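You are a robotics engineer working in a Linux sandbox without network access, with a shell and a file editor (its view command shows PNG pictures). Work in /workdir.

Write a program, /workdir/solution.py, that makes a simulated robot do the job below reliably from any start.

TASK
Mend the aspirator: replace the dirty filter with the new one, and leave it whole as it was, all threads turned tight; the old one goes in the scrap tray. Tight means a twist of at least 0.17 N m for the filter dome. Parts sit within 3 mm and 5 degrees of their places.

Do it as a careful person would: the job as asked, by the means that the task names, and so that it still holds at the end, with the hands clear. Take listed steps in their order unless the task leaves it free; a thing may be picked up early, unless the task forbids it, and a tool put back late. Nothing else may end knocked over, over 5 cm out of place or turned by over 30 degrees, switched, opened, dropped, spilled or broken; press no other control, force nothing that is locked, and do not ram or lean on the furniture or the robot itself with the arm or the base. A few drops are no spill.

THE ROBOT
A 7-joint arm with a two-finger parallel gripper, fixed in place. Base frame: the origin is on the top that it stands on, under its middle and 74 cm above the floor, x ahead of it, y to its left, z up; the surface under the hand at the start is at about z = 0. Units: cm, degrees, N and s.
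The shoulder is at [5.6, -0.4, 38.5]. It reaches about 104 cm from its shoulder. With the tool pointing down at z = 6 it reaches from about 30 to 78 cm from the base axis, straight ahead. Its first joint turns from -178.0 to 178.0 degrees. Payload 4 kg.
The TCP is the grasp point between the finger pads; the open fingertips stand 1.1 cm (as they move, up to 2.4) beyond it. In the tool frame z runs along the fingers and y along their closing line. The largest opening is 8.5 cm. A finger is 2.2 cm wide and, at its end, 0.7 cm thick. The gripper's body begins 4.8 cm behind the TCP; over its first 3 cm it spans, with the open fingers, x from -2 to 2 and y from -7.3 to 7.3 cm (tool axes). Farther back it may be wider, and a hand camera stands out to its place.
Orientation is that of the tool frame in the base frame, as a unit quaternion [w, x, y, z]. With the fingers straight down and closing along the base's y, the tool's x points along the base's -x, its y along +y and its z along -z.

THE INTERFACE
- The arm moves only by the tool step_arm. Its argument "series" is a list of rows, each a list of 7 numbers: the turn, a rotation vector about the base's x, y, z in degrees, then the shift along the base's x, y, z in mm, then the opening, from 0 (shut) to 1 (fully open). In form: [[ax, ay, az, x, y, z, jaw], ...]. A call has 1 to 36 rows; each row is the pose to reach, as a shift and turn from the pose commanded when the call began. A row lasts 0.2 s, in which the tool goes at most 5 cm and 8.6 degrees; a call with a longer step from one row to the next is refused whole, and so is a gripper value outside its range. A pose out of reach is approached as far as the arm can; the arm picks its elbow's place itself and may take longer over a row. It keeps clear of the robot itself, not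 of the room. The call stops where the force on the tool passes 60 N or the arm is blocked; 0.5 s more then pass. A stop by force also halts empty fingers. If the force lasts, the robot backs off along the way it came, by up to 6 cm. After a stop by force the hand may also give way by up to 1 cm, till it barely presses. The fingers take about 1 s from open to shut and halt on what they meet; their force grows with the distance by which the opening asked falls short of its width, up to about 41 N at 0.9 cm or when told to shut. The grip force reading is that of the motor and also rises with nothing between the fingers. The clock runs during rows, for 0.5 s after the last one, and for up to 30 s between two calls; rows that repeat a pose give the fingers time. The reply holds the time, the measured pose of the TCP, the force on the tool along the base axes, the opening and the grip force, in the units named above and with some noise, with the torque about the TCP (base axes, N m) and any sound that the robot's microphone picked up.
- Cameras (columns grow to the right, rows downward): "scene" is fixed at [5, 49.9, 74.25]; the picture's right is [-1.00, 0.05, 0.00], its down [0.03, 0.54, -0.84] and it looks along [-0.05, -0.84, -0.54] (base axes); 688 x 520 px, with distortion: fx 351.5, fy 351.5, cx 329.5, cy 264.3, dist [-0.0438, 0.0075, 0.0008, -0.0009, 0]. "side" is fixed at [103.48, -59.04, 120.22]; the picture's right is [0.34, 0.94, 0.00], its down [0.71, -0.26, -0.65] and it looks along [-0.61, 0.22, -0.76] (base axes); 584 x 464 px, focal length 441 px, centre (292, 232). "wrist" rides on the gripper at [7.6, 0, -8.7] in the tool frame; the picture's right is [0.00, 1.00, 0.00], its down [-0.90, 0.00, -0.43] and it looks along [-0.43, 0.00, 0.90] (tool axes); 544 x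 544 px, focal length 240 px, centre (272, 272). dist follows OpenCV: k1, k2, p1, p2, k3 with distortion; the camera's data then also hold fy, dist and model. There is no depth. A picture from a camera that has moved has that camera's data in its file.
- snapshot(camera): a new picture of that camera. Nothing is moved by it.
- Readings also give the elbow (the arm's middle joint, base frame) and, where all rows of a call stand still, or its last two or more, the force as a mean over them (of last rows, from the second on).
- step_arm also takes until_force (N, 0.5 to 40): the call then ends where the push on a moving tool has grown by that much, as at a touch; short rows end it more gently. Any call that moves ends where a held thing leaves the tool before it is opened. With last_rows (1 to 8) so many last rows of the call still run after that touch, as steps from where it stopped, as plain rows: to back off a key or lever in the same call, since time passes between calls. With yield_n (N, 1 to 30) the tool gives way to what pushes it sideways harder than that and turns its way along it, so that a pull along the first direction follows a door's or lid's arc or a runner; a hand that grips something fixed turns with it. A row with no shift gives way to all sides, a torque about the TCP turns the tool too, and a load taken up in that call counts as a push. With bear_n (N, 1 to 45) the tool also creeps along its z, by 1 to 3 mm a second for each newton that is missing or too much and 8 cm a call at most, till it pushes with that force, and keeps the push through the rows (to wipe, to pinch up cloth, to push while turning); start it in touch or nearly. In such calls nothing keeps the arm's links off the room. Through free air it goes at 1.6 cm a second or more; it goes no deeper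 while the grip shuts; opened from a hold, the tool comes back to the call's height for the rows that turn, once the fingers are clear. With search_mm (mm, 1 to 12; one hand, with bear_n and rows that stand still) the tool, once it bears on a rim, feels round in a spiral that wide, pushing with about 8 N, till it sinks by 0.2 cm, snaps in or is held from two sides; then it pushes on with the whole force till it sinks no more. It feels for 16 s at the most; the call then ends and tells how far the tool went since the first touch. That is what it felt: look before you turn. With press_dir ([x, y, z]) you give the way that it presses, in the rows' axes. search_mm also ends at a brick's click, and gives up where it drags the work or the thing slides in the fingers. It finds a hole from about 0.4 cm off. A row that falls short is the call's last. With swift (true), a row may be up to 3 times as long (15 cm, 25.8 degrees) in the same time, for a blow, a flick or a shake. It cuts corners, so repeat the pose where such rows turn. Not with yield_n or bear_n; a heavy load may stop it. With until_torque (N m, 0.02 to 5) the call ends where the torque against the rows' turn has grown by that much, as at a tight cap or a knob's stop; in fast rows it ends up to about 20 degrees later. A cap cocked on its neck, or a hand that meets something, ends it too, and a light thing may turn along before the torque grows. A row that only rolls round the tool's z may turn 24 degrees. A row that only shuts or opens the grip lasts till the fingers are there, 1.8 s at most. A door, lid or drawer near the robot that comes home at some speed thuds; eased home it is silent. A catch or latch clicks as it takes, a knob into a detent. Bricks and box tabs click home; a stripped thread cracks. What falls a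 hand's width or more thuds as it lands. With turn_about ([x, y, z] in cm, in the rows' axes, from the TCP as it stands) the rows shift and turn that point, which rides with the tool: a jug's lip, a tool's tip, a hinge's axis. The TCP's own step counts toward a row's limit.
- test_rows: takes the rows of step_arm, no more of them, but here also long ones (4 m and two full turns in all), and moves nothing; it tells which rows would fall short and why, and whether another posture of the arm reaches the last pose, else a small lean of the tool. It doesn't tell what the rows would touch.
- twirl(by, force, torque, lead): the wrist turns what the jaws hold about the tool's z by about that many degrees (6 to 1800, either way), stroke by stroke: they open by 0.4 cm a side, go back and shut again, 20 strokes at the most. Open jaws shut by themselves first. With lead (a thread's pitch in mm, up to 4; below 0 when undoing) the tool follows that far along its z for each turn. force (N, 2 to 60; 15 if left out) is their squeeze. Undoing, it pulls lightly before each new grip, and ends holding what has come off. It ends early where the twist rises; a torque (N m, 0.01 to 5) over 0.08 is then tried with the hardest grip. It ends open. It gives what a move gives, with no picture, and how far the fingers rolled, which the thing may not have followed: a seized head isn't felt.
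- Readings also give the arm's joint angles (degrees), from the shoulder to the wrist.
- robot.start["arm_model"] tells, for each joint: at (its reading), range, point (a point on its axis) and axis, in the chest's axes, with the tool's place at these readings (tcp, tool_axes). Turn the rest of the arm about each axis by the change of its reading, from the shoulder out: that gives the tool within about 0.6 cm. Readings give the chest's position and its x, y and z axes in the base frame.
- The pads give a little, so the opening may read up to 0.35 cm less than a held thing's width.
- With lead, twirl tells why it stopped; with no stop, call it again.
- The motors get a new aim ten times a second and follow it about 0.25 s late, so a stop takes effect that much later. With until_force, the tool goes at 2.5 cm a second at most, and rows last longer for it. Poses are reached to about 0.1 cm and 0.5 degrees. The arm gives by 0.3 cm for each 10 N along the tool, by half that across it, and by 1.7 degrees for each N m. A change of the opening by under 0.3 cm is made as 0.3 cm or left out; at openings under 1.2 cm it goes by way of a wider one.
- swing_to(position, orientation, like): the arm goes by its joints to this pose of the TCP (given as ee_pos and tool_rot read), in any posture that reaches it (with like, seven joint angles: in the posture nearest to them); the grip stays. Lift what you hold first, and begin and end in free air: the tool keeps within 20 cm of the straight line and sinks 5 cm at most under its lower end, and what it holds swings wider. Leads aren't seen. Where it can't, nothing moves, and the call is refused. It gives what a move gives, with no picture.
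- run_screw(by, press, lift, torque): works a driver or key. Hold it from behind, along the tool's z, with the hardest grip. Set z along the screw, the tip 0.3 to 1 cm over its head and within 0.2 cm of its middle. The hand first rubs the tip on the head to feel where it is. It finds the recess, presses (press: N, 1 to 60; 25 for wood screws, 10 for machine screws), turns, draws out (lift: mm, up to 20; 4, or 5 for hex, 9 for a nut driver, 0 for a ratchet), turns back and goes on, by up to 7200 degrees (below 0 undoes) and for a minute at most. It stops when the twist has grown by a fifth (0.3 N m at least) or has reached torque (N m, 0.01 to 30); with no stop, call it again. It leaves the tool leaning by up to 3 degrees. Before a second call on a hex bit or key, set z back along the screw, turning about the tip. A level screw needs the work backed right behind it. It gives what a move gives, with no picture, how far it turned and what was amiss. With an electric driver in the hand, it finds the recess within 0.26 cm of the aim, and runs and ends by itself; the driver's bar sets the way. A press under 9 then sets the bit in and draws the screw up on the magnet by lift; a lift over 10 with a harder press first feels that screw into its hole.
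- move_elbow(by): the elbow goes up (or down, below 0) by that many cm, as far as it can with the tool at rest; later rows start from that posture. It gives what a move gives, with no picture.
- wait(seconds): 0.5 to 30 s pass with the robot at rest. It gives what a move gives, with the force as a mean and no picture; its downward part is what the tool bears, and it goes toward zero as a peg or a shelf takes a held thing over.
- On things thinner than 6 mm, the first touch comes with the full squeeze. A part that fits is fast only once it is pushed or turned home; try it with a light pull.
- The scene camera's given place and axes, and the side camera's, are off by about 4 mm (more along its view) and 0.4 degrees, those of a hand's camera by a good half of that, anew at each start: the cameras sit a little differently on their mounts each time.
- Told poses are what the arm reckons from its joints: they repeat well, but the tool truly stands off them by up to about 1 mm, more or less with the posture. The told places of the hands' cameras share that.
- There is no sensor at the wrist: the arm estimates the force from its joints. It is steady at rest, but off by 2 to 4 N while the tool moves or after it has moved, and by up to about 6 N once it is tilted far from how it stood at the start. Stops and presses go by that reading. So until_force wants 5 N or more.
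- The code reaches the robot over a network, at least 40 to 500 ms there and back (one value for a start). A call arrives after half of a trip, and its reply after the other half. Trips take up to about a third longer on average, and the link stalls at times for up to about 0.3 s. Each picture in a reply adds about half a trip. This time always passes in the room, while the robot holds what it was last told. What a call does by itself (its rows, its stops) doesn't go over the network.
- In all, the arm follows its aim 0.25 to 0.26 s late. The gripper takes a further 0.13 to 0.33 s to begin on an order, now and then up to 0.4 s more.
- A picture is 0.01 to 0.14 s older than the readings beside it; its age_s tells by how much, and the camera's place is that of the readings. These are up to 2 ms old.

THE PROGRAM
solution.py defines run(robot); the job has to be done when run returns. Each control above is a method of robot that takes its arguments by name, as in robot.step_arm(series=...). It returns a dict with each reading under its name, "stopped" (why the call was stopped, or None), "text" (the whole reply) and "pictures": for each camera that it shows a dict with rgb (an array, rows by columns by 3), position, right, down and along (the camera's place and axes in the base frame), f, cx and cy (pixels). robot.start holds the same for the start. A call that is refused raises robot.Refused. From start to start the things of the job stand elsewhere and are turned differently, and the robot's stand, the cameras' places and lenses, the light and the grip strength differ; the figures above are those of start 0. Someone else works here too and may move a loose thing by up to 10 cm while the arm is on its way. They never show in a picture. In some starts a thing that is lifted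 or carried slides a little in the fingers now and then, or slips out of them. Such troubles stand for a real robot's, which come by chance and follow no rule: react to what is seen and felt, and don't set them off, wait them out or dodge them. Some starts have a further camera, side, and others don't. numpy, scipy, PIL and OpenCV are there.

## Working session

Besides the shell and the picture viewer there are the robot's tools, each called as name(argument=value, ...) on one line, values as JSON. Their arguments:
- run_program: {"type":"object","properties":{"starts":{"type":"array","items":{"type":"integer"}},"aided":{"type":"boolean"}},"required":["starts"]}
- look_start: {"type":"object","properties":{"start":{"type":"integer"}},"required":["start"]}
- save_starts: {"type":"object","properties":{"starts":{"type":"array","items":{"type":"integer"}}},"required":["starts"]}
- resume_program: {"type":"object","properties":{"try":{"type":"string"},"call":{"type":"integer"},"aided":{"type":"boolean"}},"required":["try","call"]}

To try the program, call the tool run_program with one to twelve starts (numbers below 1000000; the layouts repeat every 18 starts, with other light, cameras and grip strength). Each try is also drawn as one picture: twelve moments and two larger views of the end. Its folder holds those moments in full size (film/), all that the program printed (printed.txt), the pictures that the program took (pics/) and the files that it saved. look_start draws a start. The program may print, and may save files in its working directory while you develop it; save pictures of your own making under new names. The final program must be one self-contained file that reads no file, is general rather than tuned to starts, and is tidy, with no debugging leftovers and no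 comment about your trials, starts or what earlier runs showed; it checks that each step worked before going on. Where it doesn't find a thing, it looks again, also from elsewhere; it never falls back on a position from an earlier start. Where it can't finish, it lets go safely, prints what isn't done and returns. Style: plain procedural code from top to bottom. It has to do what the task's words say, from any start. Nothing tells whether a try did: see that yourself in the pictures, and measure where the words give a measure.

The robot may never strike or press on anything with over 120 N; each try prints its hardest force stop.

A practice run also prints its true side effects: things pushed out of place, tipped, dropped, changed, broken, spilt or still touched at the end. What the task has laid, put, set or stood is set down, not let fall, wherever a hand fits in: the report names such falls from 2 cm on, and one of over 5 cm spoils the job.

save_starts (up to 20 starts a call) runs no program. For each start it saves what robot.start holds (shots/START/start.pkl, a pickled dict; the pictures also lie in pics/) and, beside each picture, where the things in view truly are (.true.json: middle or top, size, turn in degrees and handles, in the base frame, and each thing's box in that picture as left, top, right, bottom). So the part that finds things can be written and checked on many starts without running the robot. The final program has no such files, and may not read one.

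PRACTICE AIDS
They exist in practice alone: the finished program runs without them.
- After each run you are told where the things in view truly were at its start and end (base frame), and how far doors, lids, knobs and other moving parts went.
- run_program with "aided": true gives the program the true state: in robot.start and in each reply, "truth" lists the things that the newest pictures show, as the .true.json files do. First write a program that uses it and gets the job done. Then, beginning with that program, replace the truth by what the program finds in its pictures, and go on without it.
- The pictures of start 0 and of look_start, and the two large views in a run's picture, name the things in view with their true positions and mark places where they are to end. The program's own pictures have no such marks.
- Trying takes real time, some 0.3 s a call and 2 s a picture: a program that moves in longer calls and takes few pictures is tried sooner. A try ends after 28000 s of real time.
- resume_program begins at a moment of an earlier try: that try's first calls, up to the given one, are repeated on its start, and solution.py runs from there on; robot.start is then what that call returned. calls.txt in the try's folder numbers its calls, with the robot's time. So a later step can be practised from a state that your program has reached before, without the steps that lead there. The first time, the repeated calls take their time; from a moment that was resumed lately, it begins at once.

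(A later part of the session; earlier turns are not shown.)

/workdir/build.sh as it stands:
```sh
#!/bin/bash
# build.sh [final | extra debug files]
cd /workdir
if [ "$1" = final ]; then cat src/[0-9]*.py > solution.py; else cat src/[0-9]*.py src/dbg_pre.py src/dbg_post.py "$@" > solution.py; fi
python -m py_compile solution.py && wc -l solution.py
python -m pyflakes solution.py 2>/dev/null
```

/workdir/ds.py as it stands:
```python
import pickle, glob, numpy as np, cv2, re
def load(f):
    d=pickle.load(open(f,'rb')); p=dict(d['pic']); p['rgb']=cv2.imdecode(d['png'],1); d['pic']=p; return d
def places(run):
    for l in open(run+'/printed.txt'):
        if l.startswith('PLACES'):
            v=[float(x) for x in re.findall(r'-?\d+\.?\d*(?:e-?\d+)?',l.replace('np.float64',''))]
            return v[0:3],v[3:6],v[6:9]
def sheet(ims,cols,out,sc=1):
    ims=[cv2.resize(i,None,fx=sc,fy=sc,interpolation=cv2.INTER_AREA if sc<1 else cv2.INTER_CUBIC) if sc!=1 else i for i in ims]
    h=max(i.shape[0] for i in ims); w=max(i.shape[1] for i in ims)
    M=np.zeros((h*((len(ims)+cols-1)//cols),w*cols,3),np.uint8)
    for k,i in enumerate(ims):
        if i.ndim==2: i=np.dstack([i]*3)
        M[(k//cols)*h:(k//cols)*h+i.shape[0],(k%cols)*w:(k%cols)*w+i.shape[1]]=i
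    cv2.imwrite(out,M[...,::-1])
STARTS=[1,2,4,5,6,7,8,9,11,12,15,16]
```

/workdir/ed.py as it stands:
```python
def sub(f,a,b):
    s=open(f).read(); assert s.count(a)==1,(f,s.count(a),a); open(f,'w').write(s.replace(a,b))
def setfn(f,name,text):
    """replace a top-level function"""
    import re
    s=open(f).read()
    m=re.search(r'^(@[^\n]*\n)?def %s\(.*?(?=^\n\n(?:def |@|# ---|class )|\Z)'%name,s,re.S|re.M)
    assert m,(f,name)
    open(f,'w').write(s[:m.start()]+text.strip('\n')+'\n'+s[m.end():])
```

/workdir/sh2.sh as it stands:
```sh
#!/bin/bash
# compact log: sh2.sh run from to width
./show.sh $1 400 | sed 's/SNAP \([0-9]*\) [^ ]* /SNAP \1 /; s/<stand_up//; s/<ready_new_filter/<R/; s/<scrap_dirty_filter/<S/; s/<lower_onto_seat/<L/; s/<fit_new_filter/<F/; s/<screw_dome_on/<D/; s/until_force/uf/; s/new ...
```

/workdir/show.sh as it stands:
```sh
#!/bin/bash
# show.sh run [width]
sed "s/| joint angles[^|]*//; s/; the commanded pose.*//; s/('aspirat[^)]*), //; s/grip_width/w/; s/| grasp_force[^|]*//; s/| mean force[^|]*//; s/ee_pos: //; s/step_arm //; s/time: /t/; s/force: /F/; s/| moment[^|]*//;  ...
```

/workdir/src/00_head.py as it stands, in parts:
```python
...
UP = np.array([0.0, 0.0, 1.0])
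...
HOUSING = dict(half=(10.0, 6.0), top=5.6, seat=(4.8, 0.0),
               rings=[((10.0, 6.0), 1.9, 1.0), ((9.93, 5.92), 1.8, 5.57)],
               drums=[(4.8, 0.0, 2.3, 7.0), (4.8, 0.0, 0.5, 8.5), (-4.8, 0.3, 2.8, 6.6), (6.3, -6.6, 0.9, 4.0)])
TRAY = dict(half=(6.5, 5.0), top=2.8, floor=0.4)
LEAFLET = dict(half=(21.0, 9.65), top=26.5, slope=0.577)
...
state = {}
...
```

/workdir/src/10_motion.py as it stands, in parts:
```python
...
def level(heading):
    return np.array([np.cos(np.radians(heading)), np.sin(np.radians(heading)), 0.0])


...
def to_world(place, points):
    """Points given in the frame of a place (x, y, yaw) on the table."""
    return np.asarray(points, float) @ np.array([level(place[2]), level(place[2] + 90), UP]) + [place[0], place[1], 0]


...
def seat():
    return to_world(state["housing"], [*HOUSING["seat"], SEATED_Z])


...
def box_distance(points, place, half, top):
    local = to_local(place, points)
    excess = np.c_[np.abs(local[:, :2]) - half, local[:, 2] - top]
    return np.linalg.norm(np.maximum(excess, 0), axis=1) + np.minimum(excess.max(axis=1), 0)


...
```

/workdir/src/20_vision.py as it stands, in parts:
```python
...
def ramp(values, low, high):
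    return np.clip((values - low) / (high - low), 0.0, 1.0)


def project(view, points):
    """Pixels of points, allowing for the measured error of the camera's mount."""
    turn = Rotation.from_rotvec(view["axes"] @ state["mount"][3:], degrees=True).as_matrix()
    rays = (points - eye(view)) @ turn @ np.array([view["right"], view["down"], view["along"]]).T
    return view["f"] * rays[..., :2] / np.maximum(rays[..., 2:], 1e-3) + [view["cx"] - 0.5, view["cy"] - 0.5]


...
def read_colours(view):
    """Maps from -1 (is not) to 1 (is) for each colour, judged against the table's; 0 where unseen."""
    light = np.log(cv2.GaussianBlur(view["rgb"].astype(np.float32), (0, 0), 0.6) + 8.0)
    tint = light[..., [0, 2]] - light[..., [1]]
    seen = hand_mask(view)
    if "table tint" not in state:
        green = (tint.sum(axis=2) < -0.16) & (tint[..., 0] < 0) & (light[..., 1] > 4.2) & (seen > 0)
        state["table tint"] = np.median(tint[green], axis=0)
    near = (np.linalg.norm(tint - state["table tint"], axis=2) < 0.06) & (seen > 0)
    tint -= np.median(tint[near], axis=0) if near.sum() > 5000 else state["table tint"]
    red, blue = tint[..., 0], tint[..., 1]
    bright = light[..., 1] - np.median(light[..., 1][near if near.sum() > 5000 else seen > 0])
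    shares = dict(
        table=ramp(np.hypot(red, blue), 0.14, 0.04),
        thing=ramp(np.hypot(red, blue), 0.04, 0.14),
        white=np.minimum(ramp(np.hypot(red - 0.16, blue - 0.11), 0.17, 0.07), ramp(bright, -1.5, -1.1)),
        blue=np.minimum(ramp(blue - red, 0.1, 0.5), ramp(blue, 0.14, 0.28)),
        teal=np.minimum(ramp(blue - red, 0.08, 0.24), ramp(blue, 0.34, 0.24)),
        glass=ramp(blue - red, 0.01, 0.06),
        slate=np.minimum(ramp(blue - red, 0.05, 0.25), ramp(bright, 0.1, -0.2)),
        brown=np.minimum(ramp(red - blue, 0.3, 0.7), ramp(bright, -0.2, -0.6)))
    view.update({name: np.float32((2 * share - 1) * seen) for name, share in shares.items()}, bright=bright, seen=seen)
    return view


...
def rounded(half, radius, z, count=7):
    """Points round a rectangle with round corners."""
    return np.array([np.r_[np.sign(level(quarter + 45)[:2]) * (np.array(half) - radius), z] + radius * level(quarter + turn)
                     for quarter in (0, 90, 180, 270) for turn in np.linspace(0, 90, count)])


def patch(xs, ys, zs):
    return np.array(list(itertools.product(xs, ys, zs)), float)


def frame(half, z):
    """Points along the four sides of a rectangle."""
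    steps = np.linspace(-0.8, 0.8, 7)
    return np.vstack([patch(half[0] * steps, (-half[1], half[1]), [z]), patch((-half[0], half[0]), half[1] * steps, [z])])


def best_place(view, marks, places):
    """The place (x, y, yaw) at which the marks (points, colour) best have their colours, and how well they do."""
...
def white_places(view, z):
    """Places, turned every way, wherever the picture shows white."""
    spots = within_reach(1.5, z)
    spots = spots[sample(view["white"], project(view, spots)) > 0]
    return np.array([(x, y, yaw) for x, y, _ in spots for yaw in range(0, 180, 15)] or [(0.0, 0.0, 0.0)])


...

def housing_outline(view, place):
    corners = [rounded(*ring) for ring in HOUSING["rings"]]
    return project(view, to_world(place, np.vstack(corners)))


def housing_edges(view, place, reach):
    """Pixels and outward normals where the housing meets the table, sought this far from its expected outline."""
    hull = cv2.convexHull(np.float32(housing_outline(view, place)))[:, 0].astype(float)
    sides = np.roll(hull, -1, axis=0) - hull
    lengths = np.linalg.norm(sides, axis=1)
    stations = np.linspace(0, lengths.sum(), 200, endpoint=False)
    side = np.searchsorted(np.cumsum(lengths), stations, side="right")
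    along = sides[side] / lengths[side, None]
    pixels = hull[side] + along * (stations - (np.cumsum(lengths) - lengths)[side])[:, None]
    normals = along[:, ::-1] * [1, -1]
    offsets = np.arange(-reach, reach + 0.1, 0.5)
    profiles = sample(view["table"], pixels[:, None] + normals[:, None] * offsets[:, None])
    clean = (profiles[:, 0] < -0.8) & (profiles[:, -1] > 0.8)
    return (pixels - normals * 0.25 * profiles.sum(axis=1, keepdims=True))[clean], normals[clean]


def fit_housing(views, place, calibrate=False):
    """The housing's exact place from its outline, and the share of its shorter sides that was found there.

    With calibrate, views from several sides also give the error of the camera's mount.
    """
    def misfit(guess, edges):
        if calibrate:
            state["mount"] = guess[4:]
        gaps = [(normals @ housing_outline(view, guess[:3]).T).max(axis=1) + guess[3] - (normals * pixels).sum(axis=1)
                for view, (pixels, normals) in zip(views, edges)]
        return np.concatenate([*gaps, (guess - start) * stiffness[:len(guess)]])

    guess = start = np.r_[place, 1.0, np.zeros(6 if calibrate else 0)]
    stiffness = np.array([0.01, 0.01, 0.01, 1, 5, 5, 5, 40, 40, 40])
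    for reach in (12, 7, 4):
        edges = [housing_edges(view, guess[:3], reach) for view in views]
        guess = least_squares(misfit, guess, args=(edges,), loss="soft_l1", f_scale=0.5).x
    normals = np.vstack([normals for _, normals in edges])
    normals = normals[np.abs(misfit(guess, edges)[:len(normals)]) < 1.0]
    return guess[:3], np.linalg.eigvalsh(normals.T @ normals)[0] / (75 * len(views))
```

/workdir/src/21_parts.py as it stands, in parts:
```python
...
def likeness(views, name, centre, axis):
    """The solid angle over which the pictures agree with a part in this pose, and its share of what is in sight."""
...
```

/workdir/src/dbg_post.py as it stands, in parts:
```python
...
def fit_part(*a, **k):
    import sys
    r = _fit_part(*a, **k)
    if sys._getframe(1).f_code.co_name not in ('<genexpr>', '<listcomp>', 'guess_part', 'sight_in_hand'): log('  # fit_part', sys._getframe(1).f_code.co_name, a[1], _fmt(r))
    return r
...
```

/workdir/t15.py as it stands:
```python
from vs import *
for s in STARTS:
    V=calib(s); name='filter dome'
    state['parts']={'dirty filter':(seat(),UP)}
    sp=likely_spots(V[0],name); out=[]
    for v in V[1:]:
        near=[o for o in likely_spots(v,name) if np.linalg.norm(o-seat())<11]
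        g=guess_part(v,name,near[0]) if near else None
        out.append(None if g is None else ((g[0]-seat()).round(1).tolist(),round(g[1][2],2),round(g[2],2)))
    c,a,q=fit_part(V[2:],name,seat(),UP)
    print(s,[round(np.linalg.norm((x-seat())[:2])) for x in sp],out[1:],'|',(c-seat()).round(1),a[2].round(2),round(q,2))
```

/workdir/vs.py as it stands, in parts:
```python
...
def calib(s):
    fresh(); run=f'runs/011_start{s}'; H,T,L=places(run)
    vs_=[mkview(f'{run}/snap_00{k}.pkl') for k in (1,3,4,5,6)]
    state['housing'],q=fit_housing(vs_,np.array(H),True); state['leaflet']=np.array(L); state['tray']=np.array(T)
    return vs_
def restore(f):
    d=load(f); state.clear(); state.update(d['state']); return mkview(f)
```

View /workdir/a.png

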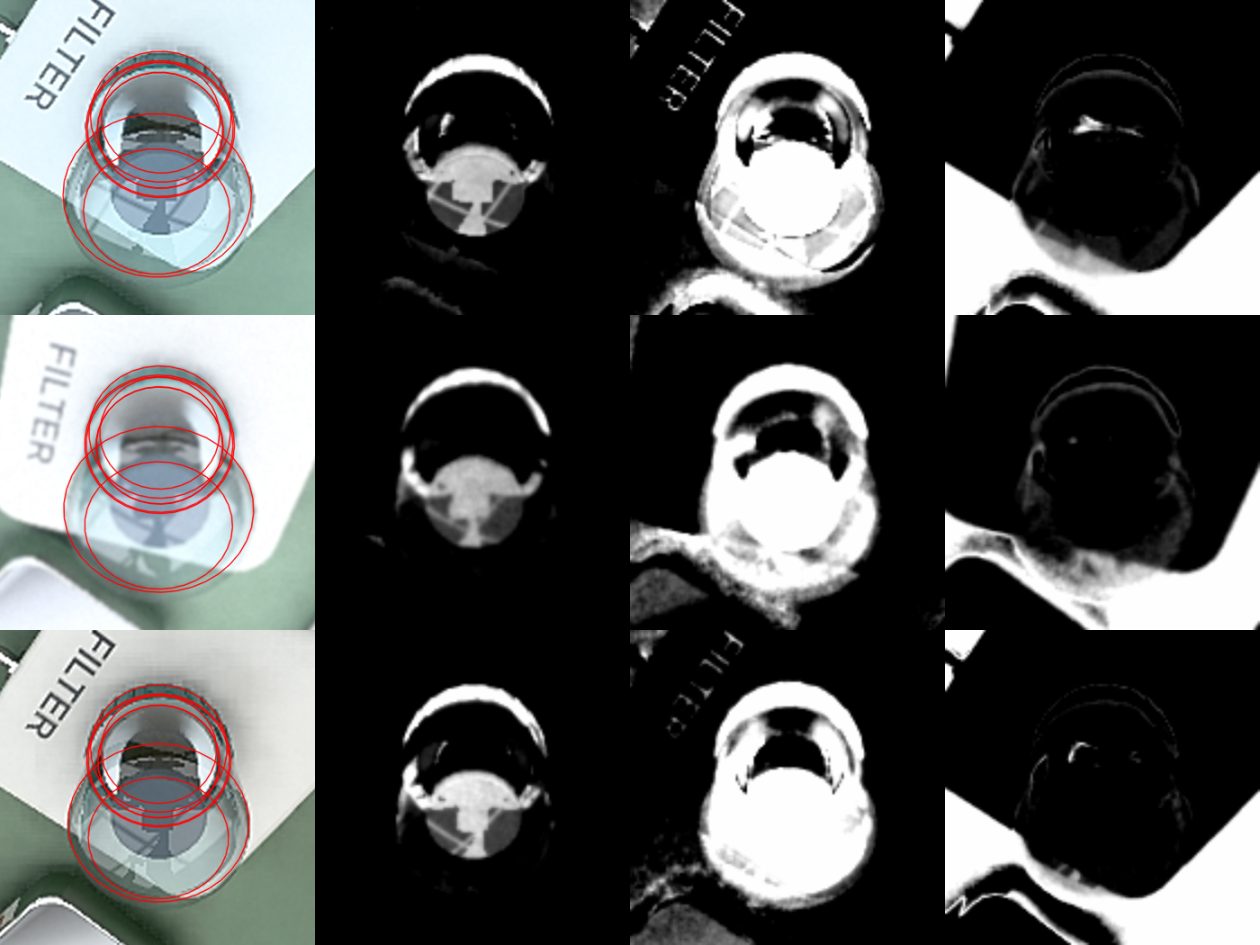

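```bash
cd /workdir && cat > t17.py <<'E'
from vs import *
for run in sorted(glob.glob('runs/01[67]_start*')):
    out=[]
    for f in sorted(glob.glob(run+'/snap_*.pkl')):
        d=pickle.load(open(f,'rb'))
        if d['held'] or not ('over_seat<scrap' in d['who'] or d['who'].startswith('look<fit_new') or 'over_seat<unscrew' in d['who']): continue
        v=restore(f)
        c,a,q=fit_part([v],'filter dome',seat(),UP); q0=likeness([v],'filter dome',seat(),UP)[1]
        out.append((d['who'][5:22],round(q0,2),round(q,2)))
    print(run[5:],out)
for s in STARTS:
    V=calib(s); print(s,[round(float(likeness([v],'filter dome',seat(),UP)[1]),2) for v in V],end='; ')
E
python t17.py | sed 's/np.float64//g'
```

```text
016_start1 [('over_seat<unscrew', (0.48), (0.5)), ('over_seat<scrap_d', (-0.41), (0.27)), ('fit_new_filter<pe', (-0.44), (0.59))]
017_start0 [('over_seat<unscrew', (0.5), (0.51)), ('over_seat<scrap_d', (-0.41), (0.19))]
017_start15 [('over_seat<unscrew', (0.55), (0.55)), ('over_seat<scrap_d', (-0.38), (0.79)), ('fit_new_filter<pe', (-0.35), (0.3))]
017_start2 []
017_start4 [('over_seat<unscrew', (0.42), (0.42)), ('over_seat<scrap_d', (-0.39), (0.82)), ('fit_new_filter<pe', (-0.38), (0.59))]
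017_start7 [('over_seat<unscrew', (0.44), (0.48)), ('over_seat<scrap_d', (-0.46), (0.78)), ('over_seat<scrap_d', (-0.85), (-0.0)), ('over_seat<scrap_d', (-0.9), (-0.01)), ('fit_new_filter<pe', (-0.44), (0.59))]
017_start8 [('over_seat<unscrew', (0.47), (0.46)), ('over_seat<scrap_d', (-0.41), (0.7)), ('fit_new_filter<pe', (-0.4), (0.24))]
1 [0.49, 0.45, 0.54, 0.46, 0.53]; 2 [0.53, 0.53, 0.46, 0.53, 0.45]; 4 [0.48, 0.44, 0.43, 0.35, 0.5]; 5 [0.53, 0.45, 0.51, 0.49, 0.47]; 6 [0.5, 0.55, 0.55, 0.58, 0.53]; 7 [0.44, 0.43, 0.42, 0.42, 0.54]; 8 [0.55, 0.47, 0.49, 0.5, 0.6]; 9 [0.41, 0.43, 0.56, 0.49, 0.47]; 11 [0.45, 0.51, 0.47, 0.49, 0.54]; 12 [0.35, 0.42, 0.46, 0.47, 0.43]; 15 [0.59, 0.56, 0.54, 0.58, 0.46]; 16 [0.03, 0.06, -0.2, 0.39, 0.42]; 
```

```bash
cd /workdir && python - <<'E'
from ed import *
sub('src/20_vision.py','glass=ramp(blue - red, 0.01, 0.06),','glass=np.maximum(ramp(blue - red, 0.01, 0.06), 0.6 * (view["rgb"][..., 2] > 252)),')
E
python t15.py | sed 's/np.float64//g' | cut -d'|' -f2 | tr '\n' ';'; python t17.py | sed 's/np.float64//g' | tail -n 1; ./build.sh
```

```text
 [-0.   0.  -0.2] 1.0 0.53; [-0.1  0.  -0.2] 1.0 0.5; [-0.1  0.1 -0.1] 1.0 0.46; [-0.   0.  -0.2] 1.0 0.51; [-0. -0. -0.] 1.0 0.56; [ 0.1 -0.1 -0.1] 1.0 0.5; [-0.   0.1 -0.2] 1.0 0.56; [ 0.   0.  -0.1] 1.0 0.52; [ 0.1  0.1 -0.2] 1.0 0.53; [ 0.   0.  -0.1] 1.0 0.49; [ 0.1 -0.  -0. ] 1.0 0.54; [ 0.   0.1 -0.2] 1.0 0.38;1 [0.49, 0.45, 0.54, 0.46, 0.53]; 2 [0.53, 0.53, 0.46, 0.53, 0.45]; 4 [0.49, 0.46, 0.43, 0.37, 0.53]; 5 [0.53, 0.45, 0.51, 0.49, 0.47]; 6 [0.5, 0.55, 0.55, 0.58, 0.53]; 7 [0.47, 0.45, 0.47, 0.43, 0.54]; 8 [0.55, 0.48, 0.5, 0.51, 0.6]; 9 [0.42, 0.43, 0.56, 0.49, 0.48]; 11 [0.47, 0.51, 0.47, 0.5, 0.54]; 12 [0.47, 0.45, 0.46, 0.47, 0.5]; 15 [0.59, 0.56, 0.54, 0.58, 0.47]; 16 [0.22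, 0.25, 0.2, 0.42, 0.43]; 1260 solution.py
```

run_program(starts=[0,2,3,5,6,9,10,11], aided=true)

```text
start 0: the program ran to its end; ended at 345 s after 122 calls; force stops 1, the hardest at 68 N; side effects: none; picture: runs/018_start0/film.png
truly, at the start (base frame, cm): aspirator middle [59.4, -15.1, 4.2], turned 141.0 degrees; new filter middle [70.0, -31.7, 2.3], turned -154.0 degrees; filter dome middle [55.3, -12.5, 9.1], turned 141.0 degrees; dirty filter middle [55.3, -12.5, 9.1], turned 141.0 degrees; scrap tray top [41.4, -1.0, 0.4], turned 115.0 degrees; filter leaflet middle [32.7, -22.1, 13.3], turned 140.0 degrees
truly, at the end (base frame, cm): aspirator middle [76.1, -5.9, 4.2], turned 174.0 degrees; new filter middle [71.2, -6.0, 9.1], turned -161.0 degrees; filter dome middle [71.2, -6.0, 9.9], turned -31.0 degrees; dirty filter middle [41.5, -1.4, 2.5], turned 154.0 degrees; scrap tray top [41.4, -1.0, 0.4], turned 115.0 degrees; filter board middle [73.1, -28.7, 0.5], turned 136.0 degrees; scrap tray middle [41.4, -1.0, 1.4], turned 115.0 degrees
Stopped, as the arm does not get to where it has to go. Not done: screwing the dome tight; taking the hand clear.

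start 2: the program ran to its end; ended at 261 s after 90 calls; force stops 0; side effects: none; picture: runs/018_start2/film.png
truly, at the start (base frame, cm): aspirator middle [36.4, 48.7, 4.2], turned 92.0 degrees; new filter middle [30.9, 23.2, 1.9], turned -154.0 degrees; filter dome middle [35.6, 53.4, 9.1], turned 92.0 degrees; dirty filter middle [35.6, 53.4, 9.1], turned 92.0 degrees; scrap tray top [32.9, 73.2, 0.4], turned 82.0 degrees; filter leaflet middle [10.5, 49.8, 13.3], turned 87.0 degrees
truly, at the end (base frame, cm): aspirator middle [36.3, 48.6, 4.2], turned 93.0 degrees; new filter middle [49.9, 33.0, 2.1], turned -41.0 degrees; filter dome middle [50.1, 50.5, 3.3], turned -99.0 degrees; dirty filter middle [33.4, 74.4, 2.5], turned 107.0 degrees; scrap tray top [32.9, 73.2, 0.4], turned 82.0 degrees
Stopped, as the scrap tray is nowhere to be seen. Not done: putting the dirty filter in the scrap tray; pressing the new filter on; screwing the dome tight; taking the hand clear.

start 3: the program ran to its end; ended at 231 s after 86 calls; force stops 0; side effects: none; picture: runs/018_start3/film.png
truly, at the start (base frame, cm): aspirator middle [58.3, -14.1, 4.2], turned 146.0 degrees; new filter middle [70.3, -30.0, 2.3], turned 80.0 degrees; filter dome middle [54.0, -11.9, 9.1], turned 146.0 degrees; dirty filter middle [54.0, -11.9, 9.1], turned 146.0 degrees; scrap tray top [39.8, -3.3, 0.4], turned 142.0 degrees; filter leaflet middle [31.9, -27.2, 13.3], turned 123.0 degrees; filter board middle [69.1, -34.0, 0.5], turned 144.0 degrees; scrap tray middle [39.8, -3.3, 1.4], turned 142.0 degrees
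truly, at the end (base frame, cm): aspirator middle [58.3, -14.1, 4.2], turned 146.0 degrees; new filter middle [63.9, 4.2, 2.1], turned -175.0 degrees; filter dome middle [69.7, -5.5, 3.3], turned -24.0 degrees; dirty filter middle [39.9, -3.2, 2.5], turned 155.0 degrees; scrap tray top [39.8, -3.3, 0.4], turned 142.0 degrees
Stopped, as the scrap tray is nowhere to be seen. Not done: putting the dirty filter in the scrap tray; pressing the new filter on; screwing the dome tight; taking the hand clear.

start 5: the program ran to its end; ended at 391 s after 124 calls; force stops 0; side effects: none; picture: runs/018_start5/film.png
truly, at the start (base frame, cm): aspirator middle [54.1, -19.5, 4.2], turned 121.0 degrees; new filter middle [66.4, -38.7, 2.3], turned -121.0 degrees; filter dome middle [51.1, -15.7, 9.1], turned 121.0 degrees; dirty filter middle [51.1, -15.7, 9.1], turned 121.0 degrees; scrap tray top [35.4, -5.8, 0.4], turned 145.0 degrees; filter leaflet middle [39.4, -36.6, 13.3], turned 133.0 degrees; filter board middle [67.0, -36.2, 0.5], turned 138.0 degrees; scrap tray middle [35.4, -5.8, 1.4], turned 145.0 degrees
truly, at the end (base frame, cm): aspirator middle [54.1, -19.5, 4.2], turned 121.0 degrees; new filter middle [51.1, -15.7, 9.1], turned 165.0 degrees; filter dome middle [51.1, -15.7, 9.1], turned -57.0 degrees; dirty filter middle [35.7, -6.0, 2.5], turned 129.0 degrees; scrap tray top [35.4, -5.8, 0.4], turned 145.0 degrees; filter leaflet middle [39.4, -36.6, 13.3], turned 133.0 degrees; scrap tray middle [35.4, -5.8, 1.4], turned 145.0 degrees; filter board middle [67.0, -36.2, 0.5], turned 138.0 degrees
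The new filter is in, the dome is tight and the dirty filter is in the scrap tray.

start 6: the program ran to its end; ended at 259 s after 96 calls; force stops 0; side effects: none; picture: runs/018_start6/film.png
truly, at the start (base frame, cm): aspirator middle [6.4, -60.3, 4.2], turned -42.0 degrees; new filter middle [1.1, -36.6, 2.3], turned 21.0 degrees; filter dome middle [10.4, -63.1, 9.1], turned -42.0 degrees; dirty filter middle [10.4, -63.1, 9.1], turned -42.0 degrees; scrap tray top [30.1, -71.0, 0.4], turned -79.0 degrees; filter board middle [-0.4, -39.2, 0.5], turned -39.0 degrees
truly, at the end (base frame, cm): aspirator middle [6.7, -60.0, 4.2], turned -40.0 degrees; new filter middle [-13.8, -54.6, 2.1], turned 66.0 degrees; filter dome middle [-6.9, -65.8, 3.3], turned 124.0 degrees; dirty filter middle [30.1, -71.5, 2.5], turned -29.0 degrees; scrap tray top [30.1, -71.0, 0.4], turned -79.0 degrees
Stopped, as the scrap tray is nowhere to be seen. Not done: putting the dirty filter in the scrap tray; pressing the new filter on; screwing the dome tight; taking the hand clear.

start 9: the program ran to its end; ended at 384 s after 110 calls; force stops 0; side effects: none; picture: runs/018_start9/film.png
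truly, at the start (base frame, cm): aspirator middle [50.6, -6.7, 4.2], turned 145.0 degrees; new filter middle [64.0, -23.0, 2.3], turned 116.0 degrees; filter dome middle [46.3, -4.4, 9.1], turned 145.0 degrees; dirty filter middle [46.3, -4.4, 9.1], turned 145.0 degrees; scrap tray top [34.1, 4.5, 0.4], turned 135.0 degrees; filter leaflet middle [27.1, -23.8, 13.3], turned 137.0 degrees; filter board middle [61.7, -23.0, 0.5], turned 124.0 degrees; scrap tray middle [34.1, 4.5, 1.4], turned 135.0 degrees
truly, at the end (base frame, cm): aspirator middle [50.5, -6.6, 4.2], turned 145.0 degrees; new filter middle [46.3, -4.3, 9.1], turned 173.0 degrees; filter dome middle [46.3, -4.3, 9.1], turned -45.0 degrees; dirty filter middle [33.9, 4.1, 2.5], turned 159.0 degrees; scrap tray top [34.1, 4.5, 0.4], turned 135.0 degrees; scrap tray middle [34.1, 4.5, 1.4], turned 135.0 degrees; filter leaflet middle [27.1, -23.8, 13.3], turned 137.0 degrees; filter board middle [61.7, -23.0, 0.5], turned 124.0 degrees
The new filter is in, the dome is tight and the dirty filter is in the scrap tray.

start 10: the program ran to its end; ended at 335 s after 123 calls; force stops 0; side effects: none; picture: runs/018_start10/film.png
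truly, at the start (base frame, cm): aspirator middle [32.9, 48.6, 4.2], turned 93.0 degrees; new filter middle [30.5, 25.3, 2.3], turned 44.0 degrees; filter dome middle [32.0, 53.4, 9.1], turned 93.0 degrees; dirty filter middle [32.0, 53.4, 9.1], turned 93.0 degrees; scrap tray top [28.3, 70.9, 0.4], turned 66.0 degrees; filter board middle [28.9, 30.1, 0.5], turned 66.0 degrees; filter leaflet middle [7.2, 57.8, 13.3], turned 89.0 degrees; scrap tray middle [28.3, 70.9, 1.4], turned 66.0 degrees
truly, at the end (base frame, cm): aspirator middle [32.9, 48.6, 4.2], turned 93.0 degrees; new filter middle [53.0, 43.8, 2.1], turned -171.0 degrees; filter dome middle [47.3, 52.7, 3.3], turned -101.0 degrees; dirty filter middle [28.5, 71.5, 2.5], turned 107.0 degrees; scrap tray top [28.3, 70.9, 0.4], turned 66.0 degrees
Stopped, as the scrap tray is nowhere to be seen. Not done: putting the dirty filter in the scrap tray; pressing the new filter on; screwing the dome tight; taking the hand clear.

start 11: the program ran to its end; ended at 223 s after 84 calls; force stops 0; side effects: none; picture: runs/018_start11/film.png
truly, at the start (base frame, cm): aspirator middle [56.6, 9.7, 4.2], turned 35.0 degrees; new filter middle [38.5, -3.2, 2.3], turned 155.0 degrees; filter dome middle [60.2, 13.0, 9.1], turned 35.0 degrees; dirty filter middle [60.2, 13.0, 9.1], turned 35.0 degrees; scrap tray top [73.9, 29.3, 0.4], turned 70.0 degrees; filter leaflet middle [44.0, 32.9, 13.3], turned 35.0 degrees; filter board middle [42.8, -1.8, 0.5], turned 44.0 degrees; scrap tray middle [73.9, 29.3, 1.4], turned 70.0 degrees
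truly, at the end (base frame, cm): aspirator middle [56.5, 9.8, 4.2], turned 35.0 degrees; new filter middle [60.1, -10.1, 2.1], turned 169.0 degrees; filter dome middle [64.1, -1.5, 3.3], turned -159.0 degrees; dirty filter middle [73.9, 29.2, 2.5], turned 44.0 degrees; scrap tray top [73.9, 29.3, 0.4], turned 70.0 degrees
Stopped, as the scrap tray is nowhere to be seen. Not done: putting the dirty filter in the scrap tray; pressing the new filter on; screwing the dome tight; taking the hand clear.
```

```bash
cd /workdir && ./sh2.sh runs/018_start0 96 122 200; grep -h "spot_tray" runs/018_start{2,3,6,10,11}/log.txt | sed 's/.*), /\n/' | grep -o "[0-9.]*) *$" | tr -d ')\n'; echo; grep "^10[5-9] \|^11[0-3] " runs/018_start0/log.txt | cut -c1-420 | grep -v SNAP | tail -n 6
```

```text
96 shift<rise<L<D 1  t273.4 | [64.37, 0.8, 7.9] | F[0.6, 0.1, -0.6] | w: 5.12 
97 travel<over_seat<L<D 9  t276.1 | [55.3, -12.53, 17.11] | F[-0.1, 0.8, -0.8] | w: 5.12 
98 SNAP 26 [N, [55.2, -12.5, 9.1], 166.0, 0, D [55.0, -12.4, 15.5], -39.0, 0, O, [41.5, -1.4, 2.5], 154.0, 0]
  # TRUE in hand [-0.32 -0.06  1.61] tilt 0 believed [0.06 0.   0.89] lean 0
  # fit_housing  -> [59.04, -15.47, 141.52], 0.79 
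  # fit_part check_hold filter dome [55.36, -12.55, 16.15], [-0.0, 0.0, 1.0], 0.74
99 shift<L<D 1  t277.8 | [55.23, -12.4, 15.95] | F[-0.3, 0.2, -0.9] | w: 5.12 
100 shift<L<D 10 uf: 10 t280.6 | [55.23, -12.42, 12.05] | F[-1.2, 0.3, 0.6] | w: 5.12 
101 shift<lower_to_touch<L<D 25 uf: 5.0 t282.3 | [55.27, -12.5, 11.6] | F[0.5, -0.8, -2.1] | w: 5.12 | stopped in row 5: FORCE
102 bear<L<D 5 bear_n: 10, press_dir: [0, 0, -1], search_mm: 4 t299.8 | [55.23, -12.55, 11.61] | F[2.6, 4.2, 7.0] | w: 5.12 | the tool went since the first touch: [-0.05, -0.05, 0.01]
103 shift<rise<L<D 1  t300.8 | [54.79, -12.74, 12.58] | F[0.2, -0.3, -0.8] | w: 5.12 
104 shift<L<D 2 uf: 10 t302.0 | [55.25, -12.54, 12.04] | F[-1.3, -1.0, 1.3] | w: 5.12 
105 settle<L<D 2  t303.3 | [55.23, -12.45, 12.0] | F[-1.0, -1.4, 1.1] | w: 5.12 
106 shift<lower_to_touch<L<D 25 uf: 5.0 t304.9 | [55.22, -12.5, 11.62] | F[-0.4, -2.5, -1.7] | w: 5.12 | stopped in row 4: FORCE
107 bear<L<D 5 bear_n: 10, press_dir: [0, 0, -1], search_mm: 7 t322.3 | [55.23, -12.52, 11.59] | F[-5.2, 6.0, 6.7] | w: 5.12 | the tool went since the first touch: [0.0, -0.02, -0.03]
108 shift<rise<L<D 1  t323.3 | [55.05, -12.98, 12.02] | F[-1.1, -0.1, -18.5] | w: 5.12 
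109 shift<rise<L<D 2  t324.4 | [55.06, -13.01, 18.37] | F[0.6, 1.3, -24.6] | w: 5.12 
  # aside_pose  -> [72.66, -6.09, 4.2], arr 
110 travel<put_aside<L<D 10  t327.3 | [72.62, -6.05, 11.01] | F[-22.0, 1.0, 22.3] | w: 5.12 
111 travel<put_aside<L<D 2  t329.0 | [73.33, -5.99, 10.0] | F[-1.5, 0.2, -10.8] | w: 5.24 | stops so far: 1 | stopped in row 2: the arm was blocked
112 travel<put_aside<L<D 2  t330.2 | [72.74, -6.21, 9.99] | F[-13.4, 0.8, 12.7] | w: 5.2 | stops so far: 1
  # lower_onto_seat RAISED Stuck the arm does not get to where it has to go
  # screw_dome_on RAISED Stuck the arm does not get to where it has to go
  # aside_pose  -> [72.66, -6.09, 4.2], arr 
113 travel<put_aside<give_up 2  t331.5 | [72.77, -6.22, 9.99] | F[-26.0, 1.2, 37.4] | w: 5.2 | stops so far: 1
114 travel<put_aside<give_up 2  t332.9 | [72.6, -6.21, 9.99] | F[-4.4, 0.6, -11.2] | w: 5.24 | stops so far: 2, the hardest at 68 N | stopped in row 2: the force on the tool passed its limit at 68 N t
115 travel<put_aside<give_up 2  t334.2 | [72.63, -6.2, 9.99] | F[-18.3, 0.6, 12.5] | w: 5.24 | stops so far: 2, the hardest at 68 N
116 shift<set_down<give_up 22 uf: 10 t335.5 | [72.62, -6.22, 10.05] | F[-5.9, -1.0, -10.3] | w: 5.24 | stops so far: 2, the hardest at 68 N | stopped in row 2: FORCE
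117 shift<lower_to_touch<set_down<give_up 25 uf: 5 t336.8 | [72.53, -6.19, 9.99] | F[-4.1, -1.5, -10.3] | w: 5.24 | stops so far: 2, the hardest at 68 N | stopped in row 3: FORCE
118 shift<lower_to_touch<set_down<give_up 25 uf: 8 t338.5 | [72.53, -6.16, 9.99] | F[-3.6, -0.7, -11.1] | w: 5.24 | stops so far: 2, the hardest at 68 N | stopped in row 4: FORCE
119 set_opening<let_go<set_down<give_up 2  t340.7 | [72.61, -6.14, 10.09] | F[-1.7, 0.7, 1.8] | w: 7.16 | stops so far: 2, the hardest at 68 N
120 shift<rise<set_down<give_up 2  t341.9 | [72.87, -6.08, 17.04] | F[0.0, 1.2, -1.0] | w: 7.16 | stops so far: 2, the hardest at 68 N
121 set_opening<give_up 2  t343.5 | [72.82, -6.03, 17.08] | F[0.7, 0.6, -0.7] | w: 8.52 | stops so far: 2, the hardest at 68 N
122 shift<rise<give_up 4  t345.1 | [72.77, -6.12, 29.98] | F[-1.2, -1.5, 0.2] | w: 8.52 | stops so far: 2, the hardest at 68 N
0.98 0.90 0.57 0.90 0.54 0.63 0.66 0.68 0.61 0.59 0.59 0.64 0.65 0.58 1.00 1.00 0.90 0.79 0.63 0.59 0.64 0.81 0.61 0.63 0.63 0.63 1.00 1.00 0.75 0.59 0.60 0.61 0.65 0.59 0.59 0.69 0.61 0.58 1.00 1.00 0.68 1.00 0.68 0.64 0.58 0.61 0.74 0.64 0.64 0.62 0.57 0.62 1.00 1.00 0.91 0.58 0.61 0.66 0.53 0.58 0.65 0.64 0.59 0.59 
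108 step_arm shift<rise<lower_onto_seat<screw_dome_on 1  time: 323.3 | ee_pos: [55.05, -12.98, 12.02] | force: [-1.1, -0.1, -18.5] | moment: [0.38, -0.23, -0.16] | grip_width: 5.12 | grasp_force: 39.9 | joint angles: [-14.7, 47.0, 1.0, 93.3, -1.9, 40.0, 0.9]
109 step_arm shift<rise<lower_onto_seat<screw_dome_on 2  time: 324.4 | ee_pos: [55.06, -13.01, 18.37] | force: [0.6, 1.3, -24.6] | moment: [-0.11, -0.26, -0.05] | grip_width: 5.12 | grasp_force: 40.0 | joint angles: [-14.2, 40.6, 1.5, 91.5, -1.5, 47.9, 0.5]
110 step_arm travel<put_aside<lower_onto_seat<screw_dome_on 10  time: 327.3 | ee_pos: [72.62, -6.05, 11.01] | force: [-22.0, 1.0, 22.3] | moment: [0.27, 0.15, 0.03] | grip_width: 5.12 | grasp_force: 40.6 | joint angles: [-5.2, 66.4, 0.2, 48.8, -0.2, 64.9, 0.5]
111 step_arm travel<put_aside<lower_onto_seat<screw_dome_on 2  time: 329.0 | ee_pos: [73.33, -5.99, 10.0] | force: [-1.5, 0.2, -10.8] | moment: [0.11, -0.04, -0.18] | grip_width: 5.24 | grasp_force: 40.4 | joint angles: [-4.9, 67.0, 0.4, 49.5, -0.2, 62.2, 0.1] | stops so far: 1 | stopped in row 2: the arm was blocked; the commanded pose is now the measured one
112 step_arm travel<put_aside<lower_onto_seat<screw_dome_on 2  time: 330.2 | ee_pos: [72.74, -6.21, 9.99] | force: [-13.4, 0.8, 12.7] | moment: [0.12, -0.14, -0.23] | grip_width: 5.2 | grasp_force: 40.3 | joint angles: [-5.1, 67.1, 0.4, 49.2, -0.1, 63.5, 0.4] | stops so far: 1
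113 step_arm travel<put_aside<give_up 2  time: 331.5 | ee_pos: [72.77, -6.22, 9.99] | force: [-26.0, 1.2, 37.4] | moment: [0.16, 0.34, -0.2] | grip_width: 5.2 | grasp_force: 40.1 | joint angles: [-5.1, 66.9, 0.6, 49.8, -0.3, 62.8, -0.1] | stops so far: 1
```

```bash
cd /workdir && cat > t18.py <<'E'
from vs import *
ims=[]
for s in (2,3,6,10,11):
    fs=[f for f in sorted(glob.glob(f'runs/018_start{s}/snap_*.pkl')) if pickle.load(open(f,'rb'))['who'].startswith('look<scrap')]
    k=int(fs[0][-7:-4])
    for kk in (k-1,k,k+1):
        v=restore(f'runs/018_start{s}/snap_%03d.pkl'%kk)
        u,w=project(v,np.r_[state['tray'][:2],1]).astype(int); r=60 if kk>k else 150
        im=cv2.copyMakeBorder(v['rgb'],200,200,200,200,0)[w+200-r:w+200+r,u+200-r:u+200+r]
        ims.append(cv2.resize(im,(240,240),interpolation=cv2.INTER_CUBIC))
    im=cv2.copyMakeBorder(np.uint8(np.dstack([127+127*v[e] for e in ('white','table','thing')])),200,200,200,200,0)[w+200-r:w+200+r,u+200-r:u+200+r]
    ims.append(cv2.resize(im,(240,240)))
ims=[ims[4*j+i] for i in range(4) for j in range(5)]
sheet(ims,5,'a.png')
E
python t18.py
```

```text
(no output)
```

View /workdir/a.png

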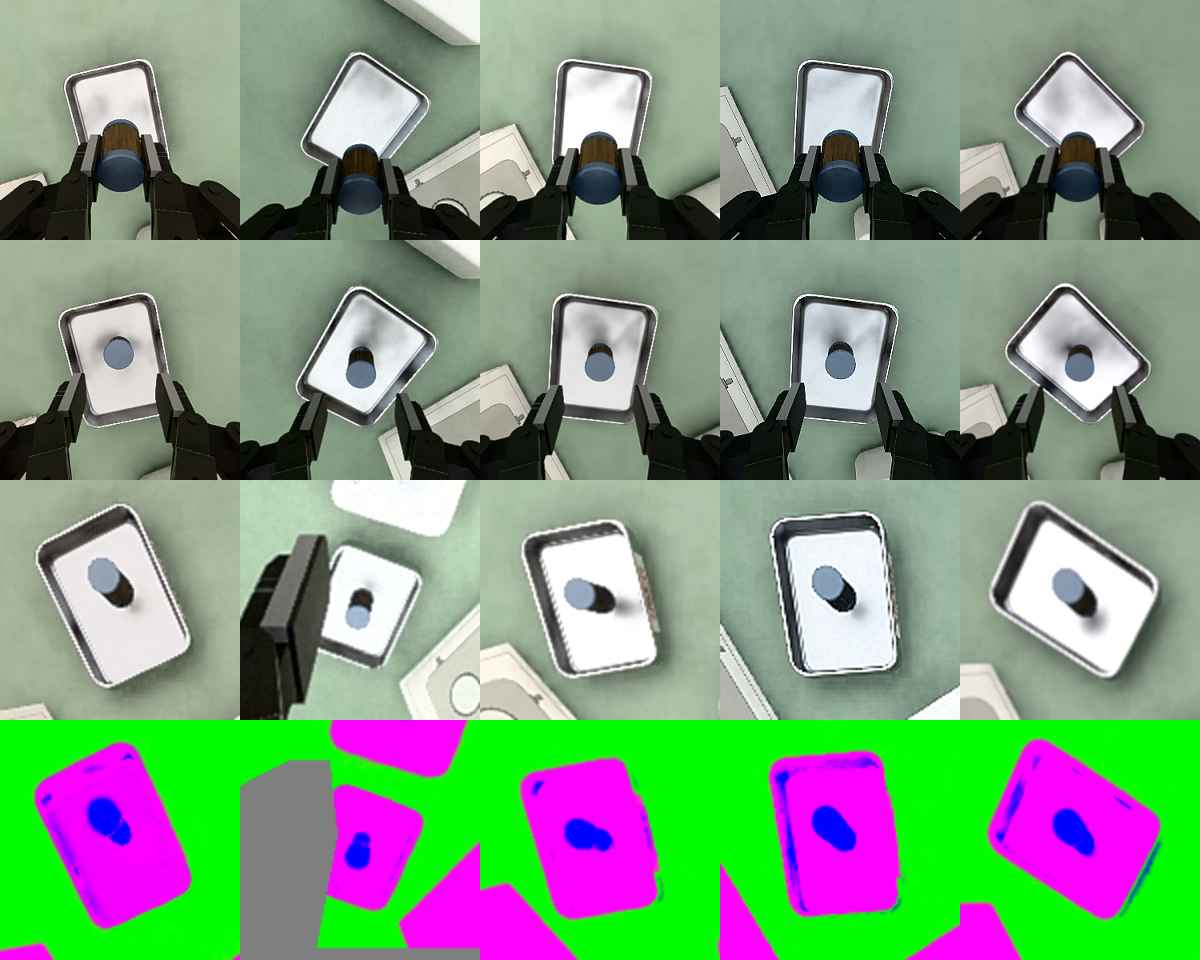

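```bash
cd /workdir && python - <<'E'
from ed import *
V='src/20_vision.py'
setfn(V,'housing_outline','''
def outline(view, shape, place):
    return project(view, to_world(place, np.vstack([rounded(*ring) for ring in shape["rings"]])))
''')
sub(V,'''def housing_edges(view, place, reach):
    """Pixels and outward normals where the housing meets the table, sought this far from its expected outline."""
    hull = cv2.convexHull(np.float32(housing_outline(view, place)))''','''def table_edges(view, expected, reach):
    """Pixels and outward normals where a thing meets the table, sought this far from its expected outline."""
    hull = cv2.convexHull(np.float32(expected))''')
sub(V,'''def fit_housing(views, place, calibrate=False):
    """The housing's exact place from its outline, and the share of its shorter sides that was found there.
''','''def fit_outline(views, shape, place, calibrate=False):
    """The exact place of the housing or the tray, and the share of its shorter sides that was found there.
''')
sub(V,'housing_outline(view, guess[:3]).T','outline(view, shape, guess[:3]).T')
sub(V,'housing_edges(view, guess[:3], reach)','table_edges(view, outline(view, shape, guess[:3]), reach)')
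sub('src/00_head.py','TRAY = dict(half=(6.5, 5.0), top=2.8, floor=0.4)','TRAY = dict(half=(6.5, 5.0), top=2.8, floor=0.4, rings=[((6.0, 4.5), 1.0, 0.1), ((6.5, 5.0), 1.3, 2.7)])')
import re
for f in ('src/30_find.py','src/50_job.py','vs.py'):
    s=open(f).read(); s=re.sub(r'fit_housing\((\[view\]|views|vs_), ?',r'fit_outline(\1, HOUSING, ',s); open(f,'w').write(s)
sub('src/dbg_post.py','fit_housing','fit_outline')
E
cat > t19.py <<'E'
from vs import *
import vs
data=[]
for run in sorted(glob.glob('runs/01[678]_start*')):
    for f in sorted(glob.glob(run+'/snap_*.pkl')):
        d=pickle.load(open(f,'rb'))
        if not any(w in d['who'] for w in ('find_tray<scrap','look<scrap','over_tray')): continue
        v=restore(f)
        ts=[t for t in d['truth'] if t['name']=='scrap tray' and 'centre' in t]
        if not ts or 'round_housing' in d['who'] and len([x for x in data if x[3][:16]==f[:16]])>5: continue
        data.append((v,state['mount'].copy(),np.r_[ts[0]['centre'][:2],ts[0]['yaw']],f))
print(len(data))
def shape(p): return dict(rings=[((p[0],p[1]),p[2],0.1),((p[3],p[4]),p[5],p[6])])
p=np.array([6,4.5,1,6.5,5,1.3,2.7])
for reach in (8,5):
    E=[]
    for v,m,pl,f in data:
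        state['mount']=m; E.append(table_edges(v,outline(v,shape(p),pl),reach))
    def res(p):
        out=[]
        for (v,m,pl,f),(px,n) in zip(data,E):
            state['mount']=m; out.append((n@outline(v,shape(p),pl).T).max(axis=1)+1.0-(n*px).sum(axis=1))
        return np.concatenate(out)
    r=least_squares(res,p,loss='soft_l1',f_scale=0.5); p=r.x; print(p.round(2),np.median(abs(r.fun)))
E
python t19.py
```

```text
45
[5.33 3.36 1.38 6.45 4.96 1.49 2.68] 0.4074435991293939
[ 5.33 -1.32  1.67  6.45  4.96  1.5   2.68] 0.3879047258486992
```

```bash
cd /workdir && python - <<'E'
from ed import *
V='src/20_vision.py'
sub('src/00_head.py','rings=[((6.0, 4.5), 1.0, 0.1), ((6.5, 5.0), 1.3, 2.7)]','rings=[((5.5, 4.0), 1.3, 0.1), ((6.45, 4.95), 1.5, 2.7)]')
setfn(V,'spot_tray','''
def spot_tray(view):
    top = TRAY["top"]
    marks = [(patch(np.linspace(-4.5, 4.5, 6), np.linspace(-3, 3, 4), [TRAY["floor"]]), "white"),
             (frame((6.0, 4.5), top), "thing"), (frame((7.3, 5.8), top), "table")]
    places = white_places(view, top)
    apart = box_distance(places * [1, 1, 0], state["housing"], HOUSING["half"], 1) > 2
    return best_place(view, marks, places[apart] if apart.any() else places)
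''')
E
cat > t20.py <<'E'
from vs import *
rng=np.random.default_rng(0)
for run in sorted(glob.glob('runs/01[678]_start*')):
    ov=[];cl=[];fl=[]
    tr=None
    for f in sorted(glob.glob(run+'/snap_*.pkl')):
        d=pickle.load(open(f,'rb'))
        ts=[t for t in d['truth'] if t['name']=='scrap tray' and 'centre' in t]
        if ts: tr=np.r_[ts[0]['centre'][:2],ts[0]['yaw']]
        if tr is None or 'tray' not in d['state']: continue
        if 'overview' in d['who']:
            v=restore(f); pl,sc=spot_tray(v); p2,sh=fit_outline([v],TRAY,pl)
            e=np.linalg.norm((p2-tr)[:2]); ov.append('%s%.2f/%.2f'%('' if e<0.5 else '!%.0f:'%e,sc,sh))
        elif 'look<scrap' in d['who'] or 'over_tray' in d['who']:
            v=restore(f); p2,sh=fit_outline([v],TRAY,tr+[.2,-.2,2]); cl.append('%.1f/%.2f'%(np.linalg.norm((p2-tr)[:2]),sh))
            for k in range(3):
                p2,sh=fit_outline([v],TRAY,tr+3*level(rng.uniform(0,360))); fl.append(sh)
    print(run[5:],' '.join(ov[-10:]),'| close',' '.join(cl),'| moved',np.round(max(fl or [0]),2))
E
python t20.py
```

```text
016_start1 1.00/1.17 1.00/1.16 0.85/0.63 0.99/1.03 | close 0.0/0.71 0.1/0.75 | moved 0.01
017_start0 1.00/0.92 !34:0.66/0.03 0.97/0.90 !19:0.63/0.01 | close 0.0/0.54 0.0/0.85 | moved 0.01
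017_start15 1.00/0.97 1.00/0.96 1.00/0.98 !17:0.64/0.02 | close 0.1/0.68 0.1/0.86 | moved 0.0
017_start2 0.90/1.06 | close  | moved 0
017_start4 1.00/1.14 0.88/0.66 0.98/1.02 | close 0.0/0.85 0.0/0.88 | moved 0.01
017_start7 1.00/1.06 1.00/1.06 1.00/1.06 1.00/1.06 1.00/1.06 | close 0.1/0.63 0.1/0.63 0.1/0.62 0.1/0.88 | moved 0.02
017_start8 1.00/0.93 !42:0.50/0.00 1.00/0.98 0.96/0.86 | close 0.1/0.68 0.1/0.76 | moved 0.01
018_start0 1.00/0.99 !33:0.65/0.03 0.96/0.86 !33:0.67/0.02 0.87/0.55 | close 0.0/0.54 0.0/0.85 | moved 0.02
018_start10 1.00/0.97 1.00/1.03 !22:0.60/0.00 !16:0.58/0.10 !19:0.61/0.13 !35:0.53/0.01 0.82/0.14 !19:0.62/0.01 !18:0.57/0.00 !17:0.66/0.06 | close 0.1/0.61 0.1/0.61 0.1/0.87 | moved 0.01
018_start11 1.00/0.84 0.94/0.79 !18:0.60/0.18 !18:0.66/0.27 !25:0.53/0.02 0.94/0.68 !18:0.65/0.23 !20:0.63/0.00 !18:0.59/0.07 !17:0.58/0.15 | close 0.0/0.79 0.1/0.88 | moved 0.01
018_start2 0.90/1.06 0.90/1.06 0.92/1.06 0.89/0.69 !20:0.68/0.25 !19:0.60/0.09 !19:0.59/0.19 !20:0.63/0.01 0.91/1.05 0.85/0.61 | close 0.1/0.50 0.1/0.56 0.1/0.72 | moved 0.04
018_start3 1.00/1.20 !15:0.78/0.08 !43:0.60/0.01 0.95/1.16 !40:0.64/0.02 0.84/0.73 !42:0.59/-0.00 !45:0.58/0.00 !16:0.68/0.00 !35:0.50/0.05 | close 0.0/0.72 0.0/0.86 | moved 0.01
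018_start5 1.00/1.18 0.93/0.71 0.99/1.16 !29:0.65/0.01 !50:0.55/0.01 !2:0.66/0.13 | close 0.0/0.61 0.0/0.86 | moved 0.01
018_start6 1.00/1.00 1.00/0.98 !15:0.59/0.05 !15:0.57/0.06 0.96/1.09 !15:0.65/0.03 !15:0.59/0.07 !17:0.64/0.02 0.94/1.04 !16:0.55/0.10 | close 0.1/0.62 0.0/0.93 | moved 0.01
018_start9 0.99/0.98 !41:0.52/0.02 0.95/0.82 !41:0.52/0.02 !47:0.67/0.00 | close 0.1/0.72 0.1/0.78 | moved 0.01
```

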